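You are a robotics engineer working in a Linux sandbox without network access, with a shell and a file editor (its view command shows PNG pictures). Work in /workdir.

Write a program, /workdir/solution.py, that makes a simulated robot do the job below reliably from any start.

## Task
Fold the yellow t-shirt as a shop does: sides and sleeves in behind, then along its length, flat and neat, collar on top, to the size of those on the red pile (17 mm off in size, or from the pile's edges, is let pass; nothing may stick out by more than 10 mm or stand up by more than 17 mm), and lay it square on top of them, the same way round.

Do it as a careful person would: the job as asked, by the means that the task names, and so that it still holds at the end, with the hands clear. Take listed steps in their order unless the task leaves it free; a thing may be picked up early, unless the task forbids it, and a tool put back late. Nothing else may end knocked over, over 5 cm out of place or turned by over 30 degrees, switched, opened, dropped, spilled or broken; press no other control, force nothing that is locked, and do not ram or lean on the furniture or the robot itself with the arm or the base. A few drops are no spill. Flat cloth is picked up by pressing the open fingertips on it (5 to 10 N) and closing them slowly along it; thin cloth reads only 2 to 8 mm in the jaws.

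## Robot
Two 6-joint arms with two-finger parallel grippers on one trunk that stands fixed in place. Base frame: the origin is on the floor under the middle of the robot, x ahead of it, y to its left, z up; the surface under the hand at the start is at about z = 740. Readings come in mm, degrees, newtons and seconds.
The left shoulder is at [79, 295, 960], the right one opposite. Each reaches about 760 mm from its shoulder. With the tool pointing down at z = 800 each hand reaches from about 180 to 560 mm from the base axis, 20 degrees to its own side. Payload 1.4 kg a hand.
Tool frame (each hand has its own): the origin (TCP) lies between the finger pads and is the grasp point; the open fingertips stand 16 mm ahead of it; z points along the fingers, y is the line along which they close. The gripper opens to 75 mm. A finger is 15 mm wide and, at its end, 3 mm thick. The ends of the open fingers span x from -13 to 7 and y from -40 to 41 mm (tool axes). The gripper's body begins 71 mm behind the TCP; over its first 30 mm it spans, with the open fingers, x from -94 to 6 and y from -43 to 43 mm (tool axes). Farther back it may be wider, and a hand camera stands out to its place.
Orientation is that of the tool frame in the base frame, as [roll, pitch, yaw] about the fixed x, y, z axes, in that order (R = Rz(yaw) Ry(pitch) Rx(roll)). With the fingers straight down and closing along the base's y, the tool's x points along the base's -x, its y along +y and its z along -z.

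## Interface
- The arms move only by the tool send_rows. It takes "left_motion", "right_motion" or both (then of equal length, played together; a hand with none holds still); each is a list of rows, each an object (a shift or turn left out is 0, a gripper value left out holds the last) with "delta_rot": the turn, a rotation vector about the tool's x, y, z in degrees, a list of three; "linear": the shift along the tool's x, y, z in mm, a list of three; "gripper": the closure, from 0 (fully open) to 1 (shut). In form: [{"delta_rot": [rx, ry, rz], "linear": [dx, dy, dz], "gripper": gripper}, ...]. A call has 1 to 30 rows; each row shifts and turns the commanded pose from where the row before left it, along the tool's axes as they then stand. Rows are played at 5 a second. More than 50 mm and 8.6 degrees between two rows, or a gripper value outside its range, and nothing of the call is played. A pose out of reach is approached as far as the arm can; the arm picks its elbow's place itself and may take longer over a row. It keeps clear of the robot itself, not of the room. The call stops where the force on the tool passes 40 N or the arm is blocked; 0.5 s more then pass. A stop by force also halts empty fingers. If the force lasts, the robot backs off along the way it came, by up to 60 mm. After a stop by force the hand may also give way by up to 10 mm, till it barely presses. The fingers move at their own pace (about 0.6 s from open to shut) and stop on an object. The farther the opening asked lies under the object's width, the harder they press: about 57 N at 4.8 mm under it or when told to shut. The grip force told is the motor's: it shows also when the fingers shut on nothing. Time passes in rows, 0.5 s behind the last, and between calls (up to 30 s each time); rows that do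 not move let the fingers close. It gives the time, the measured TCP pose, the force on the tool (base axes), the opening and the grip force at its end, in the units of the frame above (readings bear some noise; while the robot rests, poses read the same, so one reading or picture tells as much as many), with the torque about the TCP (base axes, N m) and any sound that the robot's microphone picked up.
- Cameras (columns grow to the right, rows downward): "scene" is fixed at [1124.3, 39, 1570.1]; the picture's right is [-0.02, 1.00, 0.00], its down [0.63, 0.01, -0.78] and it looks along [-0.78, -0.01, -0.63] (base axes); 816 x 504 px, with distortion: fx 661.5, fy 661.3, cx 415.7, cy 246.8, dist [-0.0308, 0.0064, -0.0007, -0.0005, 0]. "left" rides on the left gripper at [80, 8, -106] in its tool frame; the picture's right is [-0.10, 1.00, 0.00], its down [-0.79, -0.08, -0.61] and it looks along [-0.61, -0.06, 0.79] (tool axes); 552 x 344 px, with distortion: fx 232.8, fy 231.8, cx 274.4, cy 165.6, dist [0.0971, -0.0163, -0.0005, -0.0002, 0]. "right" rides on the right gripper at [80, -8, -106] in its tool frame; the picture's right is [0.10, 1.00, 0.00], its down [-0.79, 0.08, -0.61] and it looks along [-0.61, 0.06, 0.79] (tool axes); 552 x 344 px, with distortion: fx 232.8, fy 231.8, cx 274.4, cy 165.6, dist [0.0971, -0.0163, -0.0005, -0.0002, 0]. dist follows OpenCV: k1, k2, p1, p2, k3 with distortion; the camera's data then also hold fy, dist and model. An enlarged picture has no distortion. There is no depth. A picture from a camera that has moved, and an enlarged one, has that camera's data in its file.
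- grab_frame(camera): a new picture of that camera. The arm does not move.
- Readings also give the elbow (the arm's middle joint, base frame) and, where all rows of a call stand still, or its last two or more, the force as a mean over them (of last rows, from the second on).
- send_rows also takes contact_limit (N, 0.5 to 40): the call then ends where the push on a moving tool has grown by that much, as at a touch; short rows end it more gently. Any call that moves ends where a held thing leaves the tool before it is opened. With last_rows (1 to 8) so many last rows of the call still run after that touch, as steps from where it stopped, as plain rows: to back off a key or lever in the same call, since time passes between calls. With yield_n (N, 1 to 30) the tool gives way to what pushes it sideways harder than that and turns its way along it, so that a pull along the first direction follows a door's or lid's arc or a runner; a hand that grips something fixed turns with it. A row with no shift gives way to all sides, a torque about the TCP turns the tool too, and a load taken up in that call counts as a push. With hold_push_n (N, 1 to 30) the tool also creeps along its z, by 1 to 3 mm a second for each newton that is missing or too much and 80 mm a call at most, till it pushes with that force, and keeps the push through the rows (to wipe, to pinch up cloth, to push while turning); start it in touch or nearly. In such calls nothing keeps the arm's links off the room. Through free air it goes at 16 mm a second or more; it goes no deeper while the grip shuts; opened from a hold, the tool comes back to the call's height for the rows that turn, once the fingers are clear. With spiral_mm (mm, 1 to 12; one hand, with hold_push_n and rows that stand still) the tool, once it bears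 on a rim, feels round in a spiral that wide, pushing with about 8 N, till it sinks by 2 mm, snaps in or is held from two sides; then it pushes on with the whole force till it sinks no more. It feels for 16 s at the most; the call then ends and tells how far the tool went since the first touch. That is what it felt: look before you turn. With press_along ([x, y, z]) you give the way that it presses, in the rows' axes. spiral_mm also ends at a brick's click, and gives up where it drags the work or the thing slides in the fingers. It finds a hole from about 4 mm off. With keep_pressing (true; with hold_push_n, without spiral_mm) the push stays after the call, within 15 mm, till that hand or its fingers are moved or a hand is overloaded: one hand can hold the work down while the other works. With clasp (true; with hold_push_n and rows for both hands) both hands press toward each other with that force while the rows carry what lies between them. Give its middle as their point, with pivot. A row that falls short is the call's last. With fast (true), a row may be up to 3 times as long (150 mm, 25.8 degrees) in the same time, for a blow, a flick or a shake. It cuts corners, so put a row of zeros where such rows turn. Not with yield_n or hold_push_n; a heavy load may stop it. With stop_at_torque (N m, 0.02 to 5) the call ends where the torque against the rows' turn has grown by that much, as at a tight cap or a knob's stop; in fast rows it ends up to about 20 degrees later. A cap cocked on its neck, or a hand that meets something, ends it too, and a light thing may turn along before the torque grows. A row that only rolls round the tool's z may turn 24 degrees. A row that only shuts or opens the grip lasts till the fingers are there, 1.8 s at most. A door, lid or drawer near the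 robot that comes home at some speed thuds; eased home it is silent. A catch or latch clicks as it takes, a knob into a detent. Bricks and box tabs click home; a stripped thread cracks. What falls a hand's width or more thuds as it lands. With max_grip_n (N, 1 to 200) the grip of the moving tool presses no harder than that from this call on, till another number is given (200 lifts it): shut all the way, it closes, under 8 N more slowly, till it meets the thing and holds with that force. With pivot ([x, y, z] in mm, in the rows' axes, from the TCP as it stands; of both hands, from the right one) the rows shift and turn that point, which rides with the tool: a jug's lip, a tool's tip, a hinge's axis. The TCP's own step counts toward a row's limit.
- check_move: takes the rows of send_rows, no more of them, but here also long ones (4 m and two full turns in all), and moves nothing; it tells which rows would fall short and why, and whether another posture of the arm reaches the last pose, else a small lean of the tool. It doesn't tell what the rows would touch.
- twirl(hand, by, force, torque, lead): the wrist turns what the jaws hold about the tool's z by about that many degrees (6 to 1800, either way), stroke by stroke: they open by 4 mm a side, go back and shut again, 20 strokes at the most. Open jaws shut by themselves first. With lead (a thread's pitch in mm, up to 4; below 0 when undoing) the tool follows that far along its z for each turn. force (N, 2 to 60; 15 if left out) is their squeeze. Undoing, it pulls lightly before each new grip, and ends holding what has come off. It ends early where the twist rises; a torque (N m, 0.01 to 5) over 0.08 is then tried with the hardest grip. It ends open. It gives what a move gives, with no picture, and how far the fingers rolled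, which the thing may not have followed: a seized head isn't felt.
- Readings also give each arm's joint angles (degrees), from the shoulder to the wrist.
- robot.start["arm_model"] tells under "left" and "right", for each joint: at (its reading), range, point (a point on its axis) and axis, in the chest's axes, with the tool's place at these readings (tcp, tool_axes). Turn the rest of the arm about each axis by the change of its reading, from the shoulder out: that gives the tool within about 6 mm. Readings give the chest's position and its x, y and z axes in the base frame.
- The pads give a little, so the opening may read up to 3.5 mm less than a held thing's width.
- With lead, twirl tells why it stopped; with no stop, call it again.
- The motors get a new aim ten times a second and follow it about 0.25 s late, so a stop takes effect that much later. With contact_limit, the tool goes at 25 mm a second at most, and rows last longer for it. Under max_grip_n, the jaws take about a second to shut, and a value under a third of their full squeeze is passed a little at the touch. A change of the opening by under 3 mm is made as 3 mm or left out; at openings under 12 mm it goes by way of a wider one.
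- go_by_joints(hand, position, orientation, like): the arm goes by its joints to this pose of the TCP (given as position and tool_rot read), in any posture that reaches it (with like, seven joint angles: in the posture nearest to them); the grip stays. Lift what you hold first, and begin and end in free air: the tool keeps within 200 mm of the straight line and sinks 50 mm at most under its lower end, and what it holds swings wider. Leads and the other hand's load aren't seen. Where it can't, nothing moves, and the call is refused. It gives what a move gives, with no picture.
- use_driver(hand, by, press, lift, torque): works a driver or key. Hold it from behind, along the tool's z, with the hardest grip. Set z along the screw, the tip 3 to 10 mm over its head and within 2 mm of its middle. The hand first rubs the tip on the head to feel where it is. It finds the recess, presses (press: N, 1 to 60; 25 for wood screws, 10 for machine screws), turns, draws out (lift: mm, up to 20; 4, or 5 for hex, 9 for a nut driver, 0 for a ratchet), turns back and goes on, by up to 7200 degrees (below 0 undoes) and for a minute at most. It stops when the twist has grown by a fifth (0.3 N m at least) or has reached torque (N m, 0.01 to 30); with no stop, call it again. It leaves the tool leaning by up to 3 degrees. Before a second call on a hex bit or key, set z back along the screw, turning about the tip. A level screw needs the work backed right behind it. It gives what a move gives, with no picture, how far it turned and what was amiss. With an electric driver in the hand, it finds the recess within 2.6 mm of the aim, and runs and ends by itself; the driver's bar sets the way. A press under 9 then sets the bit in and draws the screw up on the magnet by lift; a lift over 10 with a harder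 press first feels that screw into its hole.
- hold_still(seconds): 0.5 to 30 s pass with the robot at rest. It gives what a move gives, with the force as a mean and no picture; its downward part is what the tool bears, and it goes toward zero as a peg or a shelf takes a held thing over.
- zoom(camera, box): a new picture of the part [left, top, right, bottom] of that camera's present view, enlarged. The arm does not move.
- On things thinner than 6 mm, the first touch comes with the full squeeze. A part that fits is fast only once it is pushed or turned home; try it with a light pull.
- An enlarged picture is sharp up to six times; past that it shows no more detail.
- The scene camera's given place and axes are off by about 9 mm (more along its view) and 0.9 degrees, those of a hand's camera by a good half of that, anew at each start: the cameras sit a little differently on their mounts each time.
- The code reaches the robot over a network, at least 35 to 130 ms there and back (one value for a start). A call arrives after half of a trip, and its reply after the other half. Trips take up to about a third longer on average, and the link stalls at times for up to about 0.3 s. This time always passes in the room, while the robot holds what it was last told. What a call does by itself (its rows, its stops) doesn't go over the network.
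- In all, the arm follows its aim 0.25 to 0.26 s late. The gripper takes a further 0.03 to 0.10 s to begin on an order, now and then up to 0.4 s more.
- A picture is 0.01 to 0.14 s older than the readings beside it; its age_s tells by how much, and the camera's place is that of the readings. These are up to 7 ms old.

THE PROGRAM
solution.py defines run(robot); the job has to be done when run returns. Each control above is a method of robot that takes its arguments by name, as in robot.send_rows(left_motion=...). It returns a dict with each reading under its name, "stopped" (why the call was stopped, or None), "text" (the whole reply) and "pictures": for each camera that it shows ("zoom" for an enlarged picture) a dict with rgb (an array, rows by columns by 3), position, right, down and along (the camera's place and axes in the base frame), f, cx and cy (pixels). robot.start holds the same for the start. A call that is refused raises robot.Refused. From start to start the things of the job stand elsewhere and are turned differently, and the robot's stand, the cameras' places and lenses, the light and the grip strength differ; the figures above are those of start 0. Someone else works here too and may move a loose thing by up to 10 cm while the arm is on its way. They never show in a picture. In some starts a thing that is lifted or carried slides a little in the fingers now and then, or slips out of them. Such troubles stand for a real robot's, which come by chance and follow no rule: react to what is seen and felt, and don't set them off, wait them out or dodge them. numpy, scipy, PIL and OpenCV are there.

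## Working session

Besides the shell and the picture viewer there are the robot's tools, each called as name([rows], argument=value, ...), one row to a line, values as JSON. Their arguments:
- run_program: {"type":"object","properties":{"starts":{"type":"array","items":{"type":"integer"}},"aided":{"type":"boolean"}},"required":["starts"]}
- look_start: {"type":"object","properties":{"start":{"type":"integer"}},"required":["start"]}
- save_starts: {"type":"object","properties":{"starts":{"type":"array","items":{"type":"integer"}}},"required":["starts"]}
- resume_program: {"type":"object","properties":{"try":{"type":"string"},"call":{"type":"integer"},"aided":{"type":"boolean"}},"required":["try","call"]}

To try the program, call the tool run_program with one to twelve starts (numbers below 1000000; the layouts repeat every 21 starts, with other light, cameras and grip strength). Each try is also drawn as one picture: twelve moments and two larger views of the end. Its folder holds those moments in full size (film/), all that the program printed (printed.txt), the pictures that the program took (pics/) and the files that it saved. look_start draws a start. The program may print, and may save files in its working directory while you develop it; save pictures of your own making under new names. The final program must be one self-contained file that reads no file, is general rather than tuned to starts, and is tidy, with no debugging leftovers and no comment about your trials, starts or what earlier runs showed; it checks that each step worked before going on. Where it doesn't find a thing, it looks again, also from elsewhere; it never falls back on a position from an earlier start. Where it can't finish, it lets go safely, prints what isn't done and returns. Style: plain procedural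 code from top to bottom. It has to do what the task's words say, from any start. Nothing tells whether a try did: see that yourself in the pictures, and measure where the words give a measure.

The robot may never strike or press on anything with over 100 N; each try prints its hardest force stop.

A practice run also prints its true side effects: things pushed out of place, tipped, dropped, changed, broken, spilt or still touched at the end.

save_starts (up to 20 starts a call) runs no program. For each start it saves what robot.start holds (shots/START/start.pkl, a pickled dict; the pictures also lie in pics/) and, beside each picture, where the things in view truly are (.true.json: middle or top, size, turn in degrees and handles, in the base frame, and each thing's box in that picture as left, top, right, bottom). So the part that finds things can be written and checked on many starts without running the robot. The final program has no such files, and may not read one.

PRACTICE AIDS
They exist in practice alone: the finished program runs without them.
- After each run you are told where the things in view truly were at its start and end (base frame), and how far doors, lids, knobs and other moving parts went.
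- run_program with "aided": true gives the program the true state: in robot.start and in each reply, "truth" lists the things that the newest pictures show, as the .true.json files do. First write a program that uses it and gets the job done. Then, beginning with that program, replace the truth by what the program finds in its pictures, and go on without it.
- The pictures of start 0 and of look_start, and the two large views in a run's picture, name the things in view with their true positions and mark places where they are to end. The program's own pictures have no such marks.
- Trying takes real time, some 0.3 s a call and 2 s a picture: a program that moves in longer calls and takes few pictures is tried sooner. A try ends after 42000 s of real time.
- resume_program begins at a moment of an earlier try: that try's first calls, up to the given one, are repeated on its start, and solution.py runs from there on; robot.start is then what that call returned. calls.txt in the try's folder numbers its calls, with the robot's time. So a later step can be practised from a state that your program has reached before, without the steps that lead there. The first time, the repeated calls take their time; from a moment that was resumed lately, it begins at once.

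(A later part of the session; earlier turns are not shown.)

```bash
cd /workdir/dev/parts; cat p0_head.py p1_arm.py
```

```text
"""Spread a crumpled yellow t-shirt, fold it as a shop does and lay it on the red pile.

Lengths are in mm and angles in degrees; places are in the robot's base frame.
"""
import itertools
from types import SimpleNamespace

import cv2
import numpy as np
from scipy import ndimage
from scipy.optimize import least_squares, minimize
from scipy.spatial import cKDTree
from scipy.spatial.transform import Rotation

HANDS = ("left", "right")
SIDE = {"left": 1, "right": -1}
OTHER = {"left": "right", "right": "left"}
TABLE_HEIGHT = 740.0
PATIENCE = 1900.0                                        # seconds, after which no more is tried


class GiveUp(Exception):
    """A step could not be done; the text says which."""


class Spoilt(GiveUp):
    """The shirt doesn't lie as it should, and has to be spread out afresh."""


# ---------------------------------------------------------------- geometry

def turn(axis, degrees):
    """Rotation matrices about x, y or z (axis 0, 1 or 2)."""
    a = np.radians(np.asarray(degrees, float))
    i, j = (axis + 1) % 3, (axis + 2) % 3
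    m = np.zeros(a.shape + (3, 3))
    m[..., axis, axis] = 1
    m[..., i, i] = m[..., j, j] = np.cos(a)
    m[..., j, i] = np.sin(a)
    m[..., i, j] = -np.sin(a)
    return m


def twist(vector):
    return Rotation.from_rotvec(vector, degrees=True).as_matrix()


def length(v):
    return np.linalg.norm(v, axis=-1)


def unit(v):
    return v / np.maximum(length(v), 1e-9)[..., None]


def bearing(v):
    return np.degrees(np.arctan2(v[..., 1], v[..., 0]))


def heading(degrees):
    a = np.radians(degrees)
    return np.stack([np.cos(a), np.sin(a)], -1)


def wrap(degrees, period=360):
    return (degrees + period / 2) % period - period / 2


def at_height(xy, z):
    xy = np.asarray(xy, float)
    return np.stack(np.broadcast_arrays(xy[..., 0], xy[..., 1], z), -1)


def to_table(pose, points):
    """Points given in a flat frame (x, y, turn), as places on the table."""
    return np.asarray(points, float) @ turn(2, pose[2])[:2, :2].T + pose[:2]


def from_table(pose, points):
    return (np.asarray(points, float) - pose[:2]) @ turn(2, pose[2])[:2, :2]


def placed(poses, points):
    """Points given in each of many flat frames, as places on the table."""
    points = np.asarray(points, float)
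    along = heading(poses[:, None, 2])
    return poses[:, None, :2] + along * points[:, :1] + along[..., ::-1] * [-1, 1] * points[:, 1:]


def moved(poses, x, y=0.0, degrees=0.0):
    """One or many flat frames, shifted along their own axes and then turned."""
    along = heading(poses[..., 2])
    return at_height(poses[..., :2] + x * along + y * along[..., ::-1] * [-1, 1], poses[..., 2] + degrees)


def mirrored(point):
    return np.array([point, point], float) * [[1, 1], [1, -1]]


def corners_of(size):
    return np.asarray(size) / 2 * [[1, 1], [-1, 1], [-1, -1], [1, -1]]


def between(a, b, count):
    """So many even steps from a, left out, to b."""
    return np.linspace(a, b, max(int(np.ceil(count)), 1) + 1)[1:]


def disk(radius):
    return cv2.getStructuringElement(cv2.MORPH_ELLIPSE, (2 * radius + 1, 2 * radius + 1))
# ---------------------------------------------------------------- the arms

JOINT_LOW = np.array([-148.0, -88, 24, -88, 20, -118])
JOINT_HIGH = np.array([173.0, 118, 175, 88, 160, 118])
STIFFNESS = np.array([80.0, 80, 80, 10, 10, 10])         # N m per radian
UPPER_ARM, FOREARM, FOREARM_CRANK, WRIST = 264.0, 252.3, 13.76, 73.8
WRIST_TO_TIP = np.array([47.0, 0, 182.5])                # tool axes; the tip is midway between the fingertips
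TIP_TO_TCP = np.array([-3.0, 0, -16])
FULL_OPENING = 75.0
PLATFORM = np.array([[-60.0, -420, 833], [180, 420, 893]])
# Balls that cover a gripper and its camera: place from the tip in tool axes, and radius.
HAND_BALLS = np.array([[77.0, 0, -122, 20], [30, 0, -140, 16], [-47, 0, -135, 34], [-12, 30, -98, 16],
                       [-12, -30, -98, 16], [-82, 30, -98, 16], [-82, -30, -98, 16], [-18, 0, -55, 18]])
BALL_RADII = np.r_[[40.0, 40, 52, 40, 40, 42, 40, 36], HAND_BALLS[:, 3]]
PARKED = np.array([-55.0, -15, 95, 75, 90, 0])


def arm_model(hand, errors):
    """An arm with these errors: of its joints (offset, sag, play), of its camera and of its root."""
    offset, sag, play, camera_shift, camera_turn, shift, tilt = np.split(errors, [6, 12, 18, 21, 24, 27])
    return SimpleNamespace(side=SIDE[hand], root=[60, 300 * SIDE[hand], 960] + shift, upright=twist(np.r_[tilt, 0]),
                           offset=offset, sag=sag, play=play, camera_shift=camera_shift, camera_turn=camera_turn)


AS_TOLD = {hand: arm_model(hand, np.zeros(29)) for hand in HANDS}


def arm_chain(arm, q):
    """For joint angles: a point on each joint's axis, the axes, the tip's place and the tool's axes."""
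    q, s = np.moveaxis(np.asarray(q, float), -1, 0), arm.side
    plane = arm.upright @ turn(2, -s * q[0])
    shoulder = arm.root + 20 * plane[..., 0]
    elbow = shoulder + UPPER_ARM * (plane @ turn(1, q[1]))[..., 2]
    knuckle = elbow + FOREARM * (plane @ turn(1, q[1] + q[2] - FOREARM_CRANK))[..., 2]
    pitched = plane @ turn(1, q[1] + q[2] + q[3])
    wrist = knuckle + WRIST * pitched[..., 2]
    tool = pitched @ turn(0, -s * (q[4] - 90)) @ turn(2, -s * q[5])
    points = np.stack([shoulder - 20 * plane[..., 0], shoulder, elbow, knuckle, wrist, wrist], -2)
    axes = np.stack([-s * plane[..., 2]] + 3 * [plane[..., 1]] + [-s * pitched[..., 0], -s * tool[..., 2]], -2)
    return points, axes, wrist + tool @ WRIST_TO_TIP, tool


def tip_pose(arm, q):
    return arm_chain(arm, q)[2:]


def joints_for(arm, tip, tool):
    """Joint angles for a pose; beyond the arm's reach the elbow comes out straight, outside its range."""
    s = arm.side
    wrist = (tip - tool @ WRIST_TO_TIP - arm.root) @ arm.upright
    swing = bearing(wrist)
    m = turn(2, -swing) @ (arm.upright.T @ tool)
    pitch = (np.arctan2(m[..., 0, 2], m[..., 2, 2]) + 1) % (2 * np.pi) - 1
    out = length(wrist[..., :2]) - 20 - WRIST * np.sin(pitch)
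    up = wrist[..., 2] - WRIST * np.cos(pitch)
    bend = np.arccos(np.clip((out ** 2 + up ** 2 - UPPER_ARM ** 2 - FOREARM ** 2) / (2 * UPPER_ARM * FOREARM), -1, 1))
    shoulder = np.degrees(np.arctan2(out, up) - np.arctan2(FOREARM * np.sin(bend), UPPER_ARM + FOREARM * np.cos(bend)))
    elbow = np.degrees(bend) + FOREARM_CRANK
    return np.stack([-s * swing, shoulder, elbow, np.degrees(pitch) - shoulder - elbow,
                     90 + s * np.degrees(np.arcsin(np.clip(m[..., 1, 2], -1, 1))),
                     -s * np.degrees(np.arctan2(m[..., 1, 0], m[..., 1, 1]))], -1)


def pointing_down(yaw, lean=0.0, roll=0.0):
    """Tool axes with the fingers down and leaning toward yaw; with no roll the jaws close across that way."""
    return turn(2, yaw) @ turn(1, 180 - np.asarray(lean, float)) @ turn(2, roll)


def joint_room(arm, q):
    return np.minimum(q - arm.offset - JOINT_LOW, JOINT_HIGH - q + arm.offset).min(-1)


def arm_balls(arm, q):
    points, axes, tip, tool = arm_chain(arm, q)
    _, shoulder, elbow, knuckle, wrist, _ = np.moveaxis(points, -2, 0)
    links = [(2 * shoulder + elbow) / 3, (shoulder + 2 * elbow) / 3, elbow, (2 * elbow + knuckle) / 3,
             (elbow + 2 * knuckle) / 3, knuckle, wrist + 60 * arm.side * axes[..., 4, :], wrist]
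    return np.concatenate([np.stack(links, -2), tip[..., None, :] + HAND_BALLS[:, :3] @ np.swapaxes(tool, -1, -2)], -2)


def room_around(balls, floor):
    """Least gap from an arm to the robot's platform and to the level `floor`."""
    outside = np.maximum(np.maximum(PLATFORM[0] - balls, balls - PLATFORM[1]), 0)
    return (np.minimum(length(outside) - 14, balls[..., 2] - floor) - BALL_RADII)[..., 2:].min(-1)


def room_between(balls, others):
    squares = (balls ** 2).sum(-1)[..., None] + (others ** 2).sum(-1)[..., None, :] - 2 * balls @ np.swapaxes(others, -1, -2)
    return (np.sqrt(np.abs(squares)) - BALL_RADII[:, None] - BALL_RADII).min((-1, -2))


def weight_torques(arm, q):
    """Torque of the arm's own weight about each joint, N m."""
    points, axes, _, tool = arm_chain(arm, q)
    _, shoulder, elbow, knuckle, wrist, _ = np.moveaxis(points, -2, 0)
    masses = [(1.4, (shoulder + elbow) / 2), (0.95, (elbow + knuckle) / 2), (0.46, 0.2 * knuckle + 0.8 * wrist),
              (0.38, wrist), (0.7, wrist + tool @ [5, 0, 80])]
    return sum((np.cross(place[..., None, :] - points, [0, 0, -0.00981 * mass]) * axes).sum(-1) * (np.arange(6) <= link)
               for link, (mass, place) in enumerate(masses, 1))


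def joint_error(arm, torques):
    """How far the joints truly stand from their readings."""
    return arm.offset + arm.sag * torques + arm.play * np.tanh(torques / 0.05)


def pushing(arm, q, force):
    """The joint aim with which the soft arm, held at q, pushes its tip with this force."""
    points, axes, tip, _ = arm_chain(arm, q)
    return q + np.degrees((np.cross(tip[..., None, :] - points, force) * axes).sum(-1) / 1000 / STIFFNESS)


def as_read(arm, q):
    return q - joint_error(arm, weight_torques(arm, q))


def as_true(arm, q):
    return q + joint_error(arm, weight_torques(arm, q))


def read_joints(reply, hand):
    tool = Rotation.from_euler("xyz", reply[hand + "_tool_rot"], degrees=True).as_matrix()
    return joints_for(AS_TOLD[hand], reply[hand + "_position"] - tool @ TIP_TO_TCP, tool)


def joints_now(bot, hand):
    return as_true(bot.arms[hand], read_joints(bot.reply, hand))


def joints_aimed(bot, hand):
    return as_true(bot.arms[hand], bot.aim[hand])


def tip_now(bot, hand):
    return tip_pose(bot.arms[hand], joints_now(bot, hand))[0]


def row_steps(hand, path):
    """Shifts and turns of the TCP, in its own axes, along a path of joint angles."""
    tip, tool = tip_pose(AS_TOLD[hand], path)
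    back = np.swapaxes(tool[:-1], 1, 2)
    shifts = (back @ np.diff(tip + tool @ TIP_TO_TCP, axis=0)[..., None])[..., 0]
    return shifts, Rotation.from_matrix(back @ tool[1:]).as_rotvec(degrees=True)


def play(bot, paths, openings=(), speed=220.0):
    """Move the hands together through true joint angles, with an opening (or None) for each step.

    Steps too long for one row at this speed (mm a second, one for all steps or for each) are divided.
    Tells whether the move ran to its end.
    """
    count = max(len(path) for path in paths.values())
    paths = {hand: np.vstack([bot.aim[hand], as_read(bot.arms[hand], np.array(path))])[np.minimum(np.arange(count + 1), len(path))]
             for hand, path in paths.items()}
    parts = np.ones(count, int)
    for hand, path in paths.items():
        beyond_reach = np.maximum(JOINT_LOW[2] - path[1:, 2:3], 0)
        path[1:] = np.clip(path[1:] + beyond_reach * [0, -0.5, 1, -0.5, 0, 0], JOINT_LOW, JOINT_HIGH - 1.5)
        shifts, turns = row_steps(hand, path)
        parts = np.maximum(parts, np.ceil(np.maximum(5 * length(shifts) / speed, length(turns) / 17) - 0.1).astype(int))
    rows = {}
    for hand, path in paths.items():
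        fine = np.vstack([path[:1]] + [between(a, b, n) for a, b, n in zip(path, path[1:], parts)])
        rows[hand] = [{"linear": s.tolist(), "delta_rot": t.tolist()} for s, t in zip(*row_steps(hand, fine))]
        for index, opening in zip(np.cumsum(parts) - parts, openings):
            if opening is not None:
                rows[hand][index]["gripper"] = float(1 - opening / FULL_OPENING)
        bot.aim[hand] = path[-1]
    fast = any(length(row["linear"]) > 49.9 or length(row["delta_rot"]) > 8.55 for hand in rows for row in rows[hand])
    for first in range(0, parts.sum(), 30):
        bot.reply = bot.robot.send_rows(**{hand + "_motion": rows[hand][first:first + 30] for hand in rows}, fast=bool(fast))
        if bot.reply["stopped"] or "out of reach" in bot.reply["text"]:
            for hand in rows:
                bot.aim[hand] = read_joints(bot.reply, hand)
                bot.aim_lost.add(hand)
            return False
    return True


def shortfall(gaps):
    """By how much the gaps along each way (the last axis) get smaller than nothing and than they are at its ends."""
    return np.maximum(np.minimum(np.minimum(gaps[..., 0], gaps[..., -1]), 0)[..., None] - gaps, 0).max(-1)


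def travel(bot, goals, opening=None):
    """Bring hands through free air to these joint angles, by a way on which the arms meet nothing."""
    ways, balls, costs = {}, {}, {}
    for hand, arm in bot.arms.items():
        start = joints_aimed(bot, hand)
        goal = goals.get(hand, start)
        detours = np.random.default_rng(0).normal([0, -10, 0, 0, 0, 0], [22, 18, 18, 20, 15, 10], (150, 6))
        vias = np.vstack([(start + goal) / 2, start, goal, (start + goal) / 2 + detours, start + detours[:40], goal + detours[:40]])
        vias = np.clip(vias, JOINT_LOW + 4, JOINT_HIGH - 4) if hand in goals else start[None]
        q = np.swapaxes(np.concatenate([np.linspace(start, vias, 9), between(vias, goal, 8)]), 0, 1)
        own = arm_balls(arm, q)
        cost = (shortfall(room_around(own, bot.table_z + 60) - 5) + shortfall(tip_pose(arm, q)[0][..., 2] - bot.table_z - 130)
                + (np.diff(q, axis=1) ** 2).sum((1, 2)) / 500)
        kept = np.unique(np.r_[np.argsort(cost)[:90:3], np.arange(min(len(q), 3))])
        ways[hand], balls[hand], costs[hand] = q[kept], own[kept], cost[kept]
    total = costs["left"][:, None] + costs["right"] + shortfall(room_between(balls["left"][:, None], balls["right"]) - 28)
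    best = dict(zip(HANDS, np.unravel_index(total.argmin(), total.shape)))
    return play(bot, {hand: ways[hand][best[hand], [4, 8, 12, 16]] for hand in goals}, [opening], 480)


def regain_aim(bot):
    """After a move that was cut short the commanded pose is unknown: command a known one."""
    for hand in sorted(bot.aim_lost):
        tip, tool = tip_pose(AS_TOLD[hand], bot.aim[hand])
        try:
            bot.reply = bot.robot.go_by_joints(hand=hand, position=(tip + tool @ TIP_TO_TCP).tolist(),
                                               orientation=Rotation.from_matrix(tool).as_euler("xyz", degrees=True).tolist(),
                                               like=bot.reply[hand + "_joint angles"])
            bot.aim_lost.discard(hand)
        except bot.robot.Refused:
            bot.aim[hand] = read_joints(bot.reply, hand)
```

```bash
cd /workdir/dev/parts; cat p3_hands.py
```

```text
# ---------------------------------------------------------------- where the hands can work

UNFIT = 100.0                                            # the strain of a posture that can't be taken
EASY = 6.5                                               # the most strain for a move that has to be exact


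def off_box(points, low, high):
    """Distance from points to a box, below 0 inside."""
    outside = np.maximum(low - points, points - high)
    return length(np.maximum(outside, 0)) + np.minimum(outside.max(-1), 0)


def off_pile(bot, points):
    return off_box(from_table(bot.pile.pose, points), -bot.pile.size / 2, bot.pile.size / 2)


def off_platform(points):
    return off_box(points, PLATFORM[0, :2], PLATFORM[1, :2])


def lying_room(bot, points):
    """How far points lie inside the part of the table that is free and can be seen."""
    return np.minimum(np.minimum(table_room(bot, points) + 10, off_pile(bot, points) - 10), off_platform(points) + 20)


def pinching_room(bot, hand, points, jaws=None):
    """How far points lie inside the part of the table where a hand can pinch, with its jaws near a bearing if one is given."""
    way = points - bot.arms[hand].root[:2]
    reach = 662 if jaws is None else 545 + 1.3 * np.minimum(np.abs(wrap(bearing(way) - jaws, 180)) + 25, 90)
    return np.min([reach - length(way), off_platform(points) - 40, table_room(bot, points) - 20, off_pile(bot, points) - 35], 0)


def laying_room(bot, hand, points):
    """How far points lie inside the part of the table where a hand can put cloth down."""
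    radius = length(points - bot.arms[hand].root[:2])
    return np.min([720 - radius, off_platform(points) - 40, off_pile(bot, points) - 35], 0)


def lifting_room(bot, hand, tips):
    return np.minimum(765 - length(tips - bot.arms[hand].root), length(tips[..., :2] - bot.arms[hand].root[:2]) - 190)


def pair_room(bot, places):
    """Roughly the room between the arms with their hands at these places, by hand; below 0 where they meet or cross."""
    rooms = []
    for hand in HANDS:
        root = bot.arms[hand].root[:2]
        way, other = places[hand] - root, places[OTHER[hand]] - root
        along = np.clip((other * way).sum(-1) / length(way) ** 2, 0, 1)[..., None]
        behind = SIDE[hand] * wrap(bearing(other) - bearing(way)) > 0
        rooms.append(np.where(behind, -1, 1) * length(other - along * way))
    return np.where(np.maximum(*rooms) > 0, np.abs(rooms).min(0), -50) - 115


def ease(*rooms):
    """One figure for several margins, each given for a few points: the less, the easier."""
    return sum((np.exp(-np.maximum(room, 0) / 25) + np.maximum(-room, 0) / 4).sum(tuple(range(1, room.ndim))) for room in rooms)


def pinching_cost(bot, hands, poses, grips, jaws):
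    """How hard it is for two hands to pinch at once; the grips and the bearing of the jaws are given in the frame of each pose."""
    places = dict(zip(hands, np.moveaxis(placed(poses, grips), 1, 0)))
    return ease(pair_room(bot, places),
                *(pinching_room(bot, hand, places[hand], None if jaws is None else poses[:, 2] + jaws) for hand in hands))


def all_poses(bot):
    """Places on the table near the arms, each with every bearing, that of the pile among them."""
    poses = np.mgrid[0:860:20, -840:841:20, 0:360:7.5].reshape(3, -1).T + [0, 0, bot.pile.pose[2] % 7.5]
    return poses[(table_room(bot, poses[:, :2]) > 0) & (np.max([laying_room(bot, hand, poses[:, :2]) for hand in HANDS], 0) > -20)]


def best_few(poses, cost, count):
    """Indices of the cheapest poses that differ clearly from each other."""
    chosen = []
    for i in np.argsort(cost)[:600]:
        if all(length(poses[i, :2] - poses[j, :2]) + 3 * abs(wrap(poses[i, 2] - poses[j, 2])) > 45 for j in chosen):
            chosen.append(i)
    return chosen[:count]


# ---------------------------------------------------------------- postures for a move

PINCH_LEANS = np.array([-35.0, -25, -15, 0, 10, 20, 28, 35, 40, 44])
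# Ways to hold a hand that carries cloth: its lean away from the shoulder, its lean sideways and its roll.
STANCES = np.array(list(itertools.product(range(-30, 121, 15), range(-60, 61, 20), range(-120, 121, 15))), float)


def crowding(gap):
    return 3 * np.exp(-np.maximum(gap, 0) / 15) + (gap < 7) * (UNFIT - gap / 3)


def strain(bot, hand, q, others=None):
    """How ill postures suit an arm, by the room left to its joints and around its links."""
    arm = bot.arms[hand]
    balls = arm_balls(arm, q)
    gap = room_around(balls, np.where(off_pile(bot, balls[..., :2]) < BALL_RADII, bot.pile.top, bot.table_z))
    if others is not None:
        gap = np.minimum(gap, room_between(balls, others) - 16)
    room = joint_room(arm, q)
    return 3 * np.exp(-np.maximum(room, 0) / 7) + (room < 2) * (UNFIT - room) + crowding(gap)


def touching_postures(bot, hand, places, jaws, leans):
    """Postures with both fingertips on a level at these places, the jaws along these bearings."""
    tips = places + 7 * np.abs(np.sin(np.radians(leans)))[..., None] * [0, 0, 1]
    q = joints_for(bot.arms[hand], tips, pointing_down(jaws + 90, leans))
    return q, 0.5 * (leans / 40) ** 2 + 0.3 * (q[..., 5] / 90) ** 2


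def stance_tools(arm, tips, stances):
    lean, sideways, roll = np.moveaxis(stances, -1, 0)
    return turn(2, bearing(tips - arm.root)) @ (turn(1, 180 - lean) @ turn(0, sideways) @ turn(2, roll))


def turn_about_vertical(tools, first):
    m = tools @ first.T
    return np.degrees(np.arctan2(m[..., 1, 0] - m[..., 0, 1], m[..., 0, 0] + m[..., 1, 1]))


def plan_hand(bot, hand, tips, jaws, turns, slack, others):
    """Postures that pinch at the first of these places of the tip and go through the rest, and how far they miss what is wanted.

    The jaws should close along the bearing `jaws`, and then turn by `turns`. The two figures in `slack` tell
    by how many degrees each may be missed. Near the table the fingers should point down.
    """
    arm = bot.arms[hand]
    heights = tips[:, 2] - tips[[0, -1], 2].max()
    slacks = slack[1] * (1 + np.maximum(heights, 0) / 150)
    miss, leans = (x.ravel() for x in np.meshgrid(np.arange(0, 360, 10.0), PINCH_LEANS))
    q, cost = touching_postures(bot, hand, tips[0], jaws + miss, leans)
    rolls = q[:, 5:] + SIDE[hand] * (turns - wrap(bearing(tips - arm.root) - bearing(tips[0] - arm.root)))
    misses = (wrap(miss, 180) / slack[0]) ** 2
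    best = np.argmin(cost + misses + strain(bot, hand, q, None if others is None else others[0])
                     + (np.maximum(np.abs(rolls) - 100, 0) / slacks).max(1) ** 2)
    start, first = q[best], tip_pose(arm, q[best])[1]

    tips, others = tips[1:], None if others is None else others[1:]
    tools = stance_tools(arm, tips[:, None], STANCES)
    q = joints_for(arm, tips[:, None], tools)
    costs = (strain(bot, hand, q, None if others is None else others[:, None])
             + tools[..., 2, 2] * (0.4 + 2.5 * np.exp(-np.maximum(heights[1:, None], 0) / 60))
             + (wrap(turn_about_vertical(tools, first) - turns[1:, None]) / slacks[1:, None]) ** 2)
    kept = np.argsort(costs, 1)[:, :200]
    total, last, links = np.zeros(1), start[None], []
    for postures, cost, keep in zip(q, costs, kept):
        steps = total + (((postures[keep, None] - last) / 30) ** 2).sum(-1)
        links.append(steps.argmin(1))
        total, last = steps.min(1) + cost[keep], postures[keep]
    chosen = [total.argmin()]
    for link in links[:0:-1]:
        chosen.insert(0, link[chosen[0]])
    stances = STANCES[kept[np.arange(len(tips)), chosen]]
    rough, smooth = (joints_for(arm, tips, stance_tools(arm, tips, s))
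                     for s in (stances, ndimage.gaussian_filter1d(stances, 0.8, axis=0, mode="nearest")))
    path = np.vstack([start, np.where(strain(bot, hand, smooth, others)[:, None] < UNFIT - 3, smooth, rough)])
    twisted = wrap(turn_about_vertical(tip_pose(arm, path[-1])[1], first) - turns[-1])
    return path, misses[best] + 0.5 * (twisted / slack[1]) ** 2


def plan_move(bot, tracks, jaws, turns, slack, combs=None):
    """A move for one or two hands: each pinches at the start of its track, carries along it, opens and combs on.

    `tracks`, `jaws` and `combs` are given by hand; see plan_hand for the rest.
    """
    tracks = {hand: np.vstack([track, track[-1] + np.outer([0.5, 1], combs[hand] if combs else np.zeros(3))])
              for hand, track in tracks.items()}
    count = len(next(iter(tracks.values())))
    turns = np.r_[turns, [turns[-1]] * 2]
    balls = {hand: None if hand in tracks else arm_balls(bot.arms[hand], np.tile(PARKED, (count, 1))) for hand in HANDS}
    paths, misses = {}, {}
    for hand in list(tracks) * len(tracks):
        paths[hand], misses[hand] = plan_hand(bot, hand, tracks[hand], jaws[hand], turns, slack, balls[OTHER[hand]])
        balls[hand] = arm_balls(bot.arms[hand], paths[hand])
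    total = sum(misses[hand] + strain(bot, hand, paths[hand], balls[OTHER[hand]]).max() for hand in paths)
    return SimpleNamespace(paths=paths, strain=total, opening=36.0, speeds=220.0, follows=np.zeros((2, 2)), trim=None,
                           neck=None, face_up=None)


def easiest(moves):
    return min(moves, key=lambda move: move.strain)


def plan_draw(bot, starts, ends, level, jaws, swing):
    """The move that pinches the cloth's edge at one or two places on a level and draws it a short way, turning by `swing`."""
    share, heights = np.array([0, 0, 0.3, 0.7, 1, 1]), np.array([0, 16, 24, 24, 18, 12])
    tracks = [at_height(start + share[:, None] * (end - start), level + heights) for start, end in zip(starts, ends)]
    move = easiest(plan_move(bot, dict(zip(hands, tracks)), dict.fromkeys(hands, jaws), swing * share, (20, 10)) for hands in (HANDS, HANDS[::-1]))
    move.follows, move.speeds = np.eye(2), 120.0
    return move


def shifted(bot, hand, q, shift):
    tip, tool = tip_pose(bot.arms[hand], q)
    return joints_for(bot.arms[hand], tip + shift, tool)


def backed_off(bot, postures, heights):
    """For each hand's posture the postures that raise it by these heights, drawn back along its fingers as far as the arms need."""
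    options, costs, balls = {}, {}, {}
    share = np.linspace(0, 1, 5)[:, None, None]
    for hand in HANDS:
        options[hand], costs[hand] = PARKED[None, None], np.zeros(1)
        if hand in postures:
            fingers = tip_pose(bot.arms[hand], postures[hand])[1][:, 2]
            ways = (1 - share) * [0, 0, 1] + share * fingers / min(fingers[2], -0.6)
            options[hand] = shifted(bot, hand, postures[hand], np.array(heights, float)[:, None] * ways)
            costs[hand] = strain(bot, hand, options[hand]).mean(1) + share.ravel()
        balls[hand] = arm_balls(bot.arms[hand], options[hand])
    total = costs["left"][:, None] + costs["right"] + crowding(room_between(balls["left"][:, None], balls["right"]) - 16).mean(-1)
    best = dict(zip(HANDS, np.unravel_index(total.argmin(), total.shape)))
    return {hand: list(options[hand][best[hand]]) for hand in postures}


# ---------------------------------------------------------------- pinching and carrying

PINCH_FORCE = 7.0


def holding(bot, hand):
    return 0.8 < bot.reply[hand + "_gripper_width"] < 25


def come_down(bot, paths, heights, opening):
    """Bring the hands above the starts of their paths; a hand with none goes out of the way.

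    Gives the postures at these heights through which they go on down, or None if they didn't get there.
    """
    ways = backed_off(bot, {hand: path[0] for hand, path in paths.items()}, (120, *heights))
    for _ in range(2):
        arrived = travel(bot, {hand: ways[hand][0] if hand in ways else PARKED for hand in HANDS}, opening)
        regain_aim(bot)
        if arrived:
            return {hand: way[1:] for hand, way in ways.items()}


def pinch(bot, move):
    """Press the open fingertips on the cloth and close them slowly. Tells whether all hands hold cloth."""
    ways = come_down(bot, move.paths, (30, 4), move.opening)
    if not ways:
        return False
    for hand, path in move.paths.items():
        ways[hand] += [pushing(bot.arms[hand], path[0], [0, 0, -force]) for force in PINCH_FORCE + np.r_[-4, 0.15 * np.arange(-3, 4)]]
    return (play(bot, ways, [None] * 5 + [*between(move.opening, 13, 3), 0], np.r_[260, [130] * 9])
            and all(holding(bot, hand) for hand in ways))


def let_go(bot, combs):
    """Open the fingers, comb on through the postures given for each hand, and lift the hands off the cloth."""
    regain_aim(bot)
    paths = {hand: [shifted(bot, hand, joints_aimed(bot, hand), [0, 0, z]) for z in (0.5, 0)] + list(comb) for hand, comb in combs.items()}
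    lifts = backed_off(bot, {hand: path[-1] for hand, path in paths.items()}, (25, 75, 140))
    slow = max(len(path) for path in paths.values()) + 1
    play(bot, {hand: paths[hand] + lifts[hand] for hand in paths}, [32], np.r_[[140] * slow, 300, 450])


def onto_marks(bot, marks):
    """The shifts that bring the hands to their marks."""
    return {hand: np.clip(mark - tip_now(bot, hand), -15, 15) for hand, mark in marks.items()}


def carry_out(bot, move):
    """Pinch, carry and let go. Tells whether the cloth stayed in the fingers all the way.

    Where a hand has pinched a little off its mark, its track ends off by the matrix `move.follows` times as much.
    Before the hands let go, `move.trim(bot, marks)`, if given, tells how they still have to shift.
    """
    dev_move(bot, move)  #DEV
    if not pinch(bot, move):
        dev_note(bot, "missed", move)  #DEV
        let_go(bot, {hand: [] for hand in move.paths})
        return False
    dev_note(bot, "got", move)  #DEV
    paths = {}
    for hand, path in move.paths.items():
        off = (tip_now(bot, hand) - tip_pose(bot.arms[hand], path[0])[0])[:2]
        paths[hand] = shifted(bot, hand, path[1:], at_height(between(off, move.follows @ off, len(path) - 1), 0))
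    marks = {hand: tip_pose(bot.arms[hand], path[-3])[0] for hand, path in paths.items()}
    done = (play(bot, {hand: path[:-2] for hand, path in paths.items()}, speed=move.speeds)
            and all(holding(bot, hand) for hand in paths))
    dev_note(bot, "laid" if done else "lost", move)  #DEV
    if not done and any(holding(bot, hand) for hand in paths):
        regain_aim(bot)
        reached = sum(length(tip_pose(bot.arms[hand], path[:-3])[0] - tip_now(bot, hand)) for hand, path in paths.items()).argmin()
        play(bot, {hand: path[reached + 1:-2] for hand, path in paths.items()})
    for _ in range(2 if done and move.trim else 0):
        shifts = move.trim(bot, marks)
        dev_say("   trim", shifts, {h: tip_now(bot, h) - m for h, m in marks.items()})  #DEV
        trimmed = {hand: shifted(bot, hand, path[-3:], shifts[hand]) for hand, path in paths.items()}
        balls = [arm_balls(bot.arms[hand], trimmed.get(hand, PARKED)) for hand in HANDS]
        if max(length(shift) for shift in shifts.values()) < 6 or room_between(*balls).min() < 12:
            break
        paths = trimmed
        if not play(bot, {hand: path[:1] for hand, path in paths.items()}, speed=110):
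            break
    dev_trimmed(bot, move, marks, done)  #DEV
    let_go(bot, {hand: path[-2:] if done else [] for hand, path in paths.items()})
    return done


# ---------------------------------------------------------------- sliding the shirt to where the arms can work

SLIDE_FORCE = 5.0


def sliding_postures(bot, hand, track, angles):
    """A few ways, each with its strain, to keep the open fingertips on cloth that moves along a track and turns by these angles."""
    leans = np.arange(-35, 51, 2.5)
    jaws = np.arange(0, 360, 15.0)[:, None, None] + angles[:, None]
    q, cost = touching_postures(bot, hand, at_height(track[:, None], bot.table_z + 4), jaws, leans)
    cost = cost + strain(bot, hand, q)
    pick = np.round(ndimage.gaussian_filter1d(cost.argmin(2).astype(float), 0.8, axis=1, mode="nearest")).astype(int)
    q, cost = np.take_along_axis(q, pick[..., None, None], 2)[:, :, 0], np.take_along_axis(cost, pick[..., None], 2)[..., 0]
    cost = cost.max(1) + UNFIT * (np.abs(np.diff(q, axis=1)).max((1, 2)) > 60)
    return [(cost[i], q[i]) for i in np.argsort(cost)[:6]]


def places_to_press(bot, shirt, poses):
    """Choices of hands and of points in the shirt's frame by which it can be drawn through these poses, each with a cost."""
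    cloth = from_table(poses[0], shirt.points[::150])
    if np.ptp(cloth, axis=0).max() < 300:
        middle = to_table(poses[-1], cloth.mean(0))
        return [((hand,), from_table(poses[-1], [middle + offset * unit(bot.arms[hand].root[:2] - middle)]), offset / 20)
                for offset in (0, 40) for hand in HANDS]
    points = np.mgrid[-450:450:25, -250:251:25].reshape(2, -1).T.astype(float)
    points = points[map_value(shirt.distance, to_table(poses[0], points)) < -48]
    left, right = (x.ravel() for x in np.indices((len(points),) * 2))
    tracks = np.moveaxis(placed(poses, points), 1, 0)
    cost = (245 / (length(points[left] - points[right]) + 1)) ** 4
    for before, after in (poses[:2], poses[-2:]):
        ways = unit(from_table(before, to_table(after, cloth)) - cloth)
        pushed = np.maximum(((cloth - points[:, None]) * ways).sum(-1), 0) + 0.4 * length(cloth - points[:, None])
        cost += (np.minimum(pushed[left], pushed[right]) ** 2).mean(1) / 80 ** 2
    cost += 3 * (ease(pinching_room(bot, "left", tracks) - 25)[left] + ease(pinching_room(bot, "right", tracks) - 25)[right]
                 + ease(pair_room(bot, {"left": tracks[left], "right": tracks[right]}) - 15)) / len(poses)
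    return [(HANDS, points[[left[i], right[i]]], (cost[i] - cost.min()) / 2) for i in np.argsort(cost)[:40:10]]


def plan_slide(bot, shirt, pose, goal, swing):
    """The move that presses on the shirt and slides it to a goal, while its middle goes straight and it turns by `swing`."""
    middle = from_table(pose, shirt.points.mean(0))
    first, last = moved(pose, *middle), np.r_[to_table(goal, middle), pose[2] + swing]
    poses = moved(np.linspace(first, last, int(max(length(last[:2] - first[:2]) / 35, abs(swing) / 9, 2)) + 2), *-middle)
    rooms = lying_room(bot, placed(poses, from_table(pose, shirt.outline[::8]))).min(1)
    best = SimpleNamespace(strain=np.inf)
    if rooms.min() < min(rooms[0], rooms[-1], 0) - 8:
        return best
    for hands, points, extra in places_to_press(bot, shirt, poses):
        tracks = np.moveaxis(placed(poses, points), 1, 0)
        for choice in itertools.product(*(sliding_postures(bot, hand, track, poses[:, 2]) for hand, track in zip(hands, tracks))):
            paths = {hand: q for hand, (_, q) in zip(hands, choice)}
            gap = room_between(*(arm_balls(bot.arms[hand], paths.get(hand, PARKED)) for hand in HANDS)).min()
            total = extra + sum(cost for cost, _ in choice) + crowding(gap - 16)
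            if total < best.strain:
                best = SimpleNamespace(strain=total, paths=paths, goal=poses[-1])
        if best.strain < 2.5:
            break
    return best


def slide(bot, move):
    dev_move(bot, move)  #DEV
    ways = come_down(bot, move.paths, (40, 12), FULL_OPENING)
    if not ways:
        return
    for hand, q in move.paths.items():
        ahead = unit(np.gradient(tip_pose(bot.arms[hand], q)[0] * [1, 1, 0], axis=0))
        ahead[0] = 0
        ways[hand] += [q[0], *pushing(bot.arms[hand], q, SLIDE_FORCE * (0.4 * ahead[:, None] - [0, 0, 1]))]
    play(bot, ways, speed=np.r_[260, 130, 130, 130, [200] * (len(q) - 1)])
    dev_note(bot, "slid", move)  #DEV
    regain_aim(bot)
    play(bot, backed_off(bot, {hand: joints_now(bot, hand) for hand in ways}, (1, 30, 110)), speed=np.array([200, 200, 400]))


def make_way(bot, shirt, pose, cost_at, plan_at, present):
    """Slide the shirt toward a pose at which the next move is easy, and give the pose that it should then have.

    `cost_at` tells roughly how hard that move is at many poses, and `plan_at` plans it at one; `present` is its strain as things are.
    """
    middle = from_table(pose, shirt.points.mean(0))
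    rim = cv2.approxPolyDP(cv2.convexHull(from_table(pose, shirt.outline).astype(np.float32)), 10, True)[:, 0]
    rim = np.vstack([rim, (rim + np.roll(rim, 1, 0)) / 2])
    middles = all_poses(bot)
    goals = moved(middles, *-middle)
    rooms = lying_room(bot, placed(goals, rim)).min(1)
    middles, goals, rooms = (x[rooms > -15] for x in (middles, goals, rooms))
    cost = (cost_at(goals) + ease(rooms) + length(middles[:, :2] - shirt.points.mean(0)) / 250
            + np.abs(wrap(goals[:, 2] - pose[2])) / 60
            + ease(np.max([715 - length(middles[:, :2] - bot.arms[hand].root[:2]) for hand in HANDS], 0)))
    goals = goals[best_few(middles, cost, 6)]
    strains = np.array([plan_at(goal).strain for goal in goals])
    goals = goals[(strains < max(EASY - 2, strains.min() + 1)) & (strains < max(EASY - 2, present - 4))]
    for share, goal in itertools.product((1, 0.7, 0.45, 0.25), goals):
        swing = wrap(goal[2] - pose[2])
        for swing in [swing, swing - 360 * np.sign(swing)][:1 + (abs(swing) > 140)]:
            partway = np.r_[(1 - share) * to_table(pose, middle) + share * to_table(goal, middle), pose[2] + share * swing]
            move = plan_slide(bot, shirt, pose, moved(partway, *-middle), share * swing)
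            if move.strain < 7:
                dev_say("make way", pose, "->", goal, "share", share)  #DEV
                slide(bot, move)
                return move.goal
    return None
```

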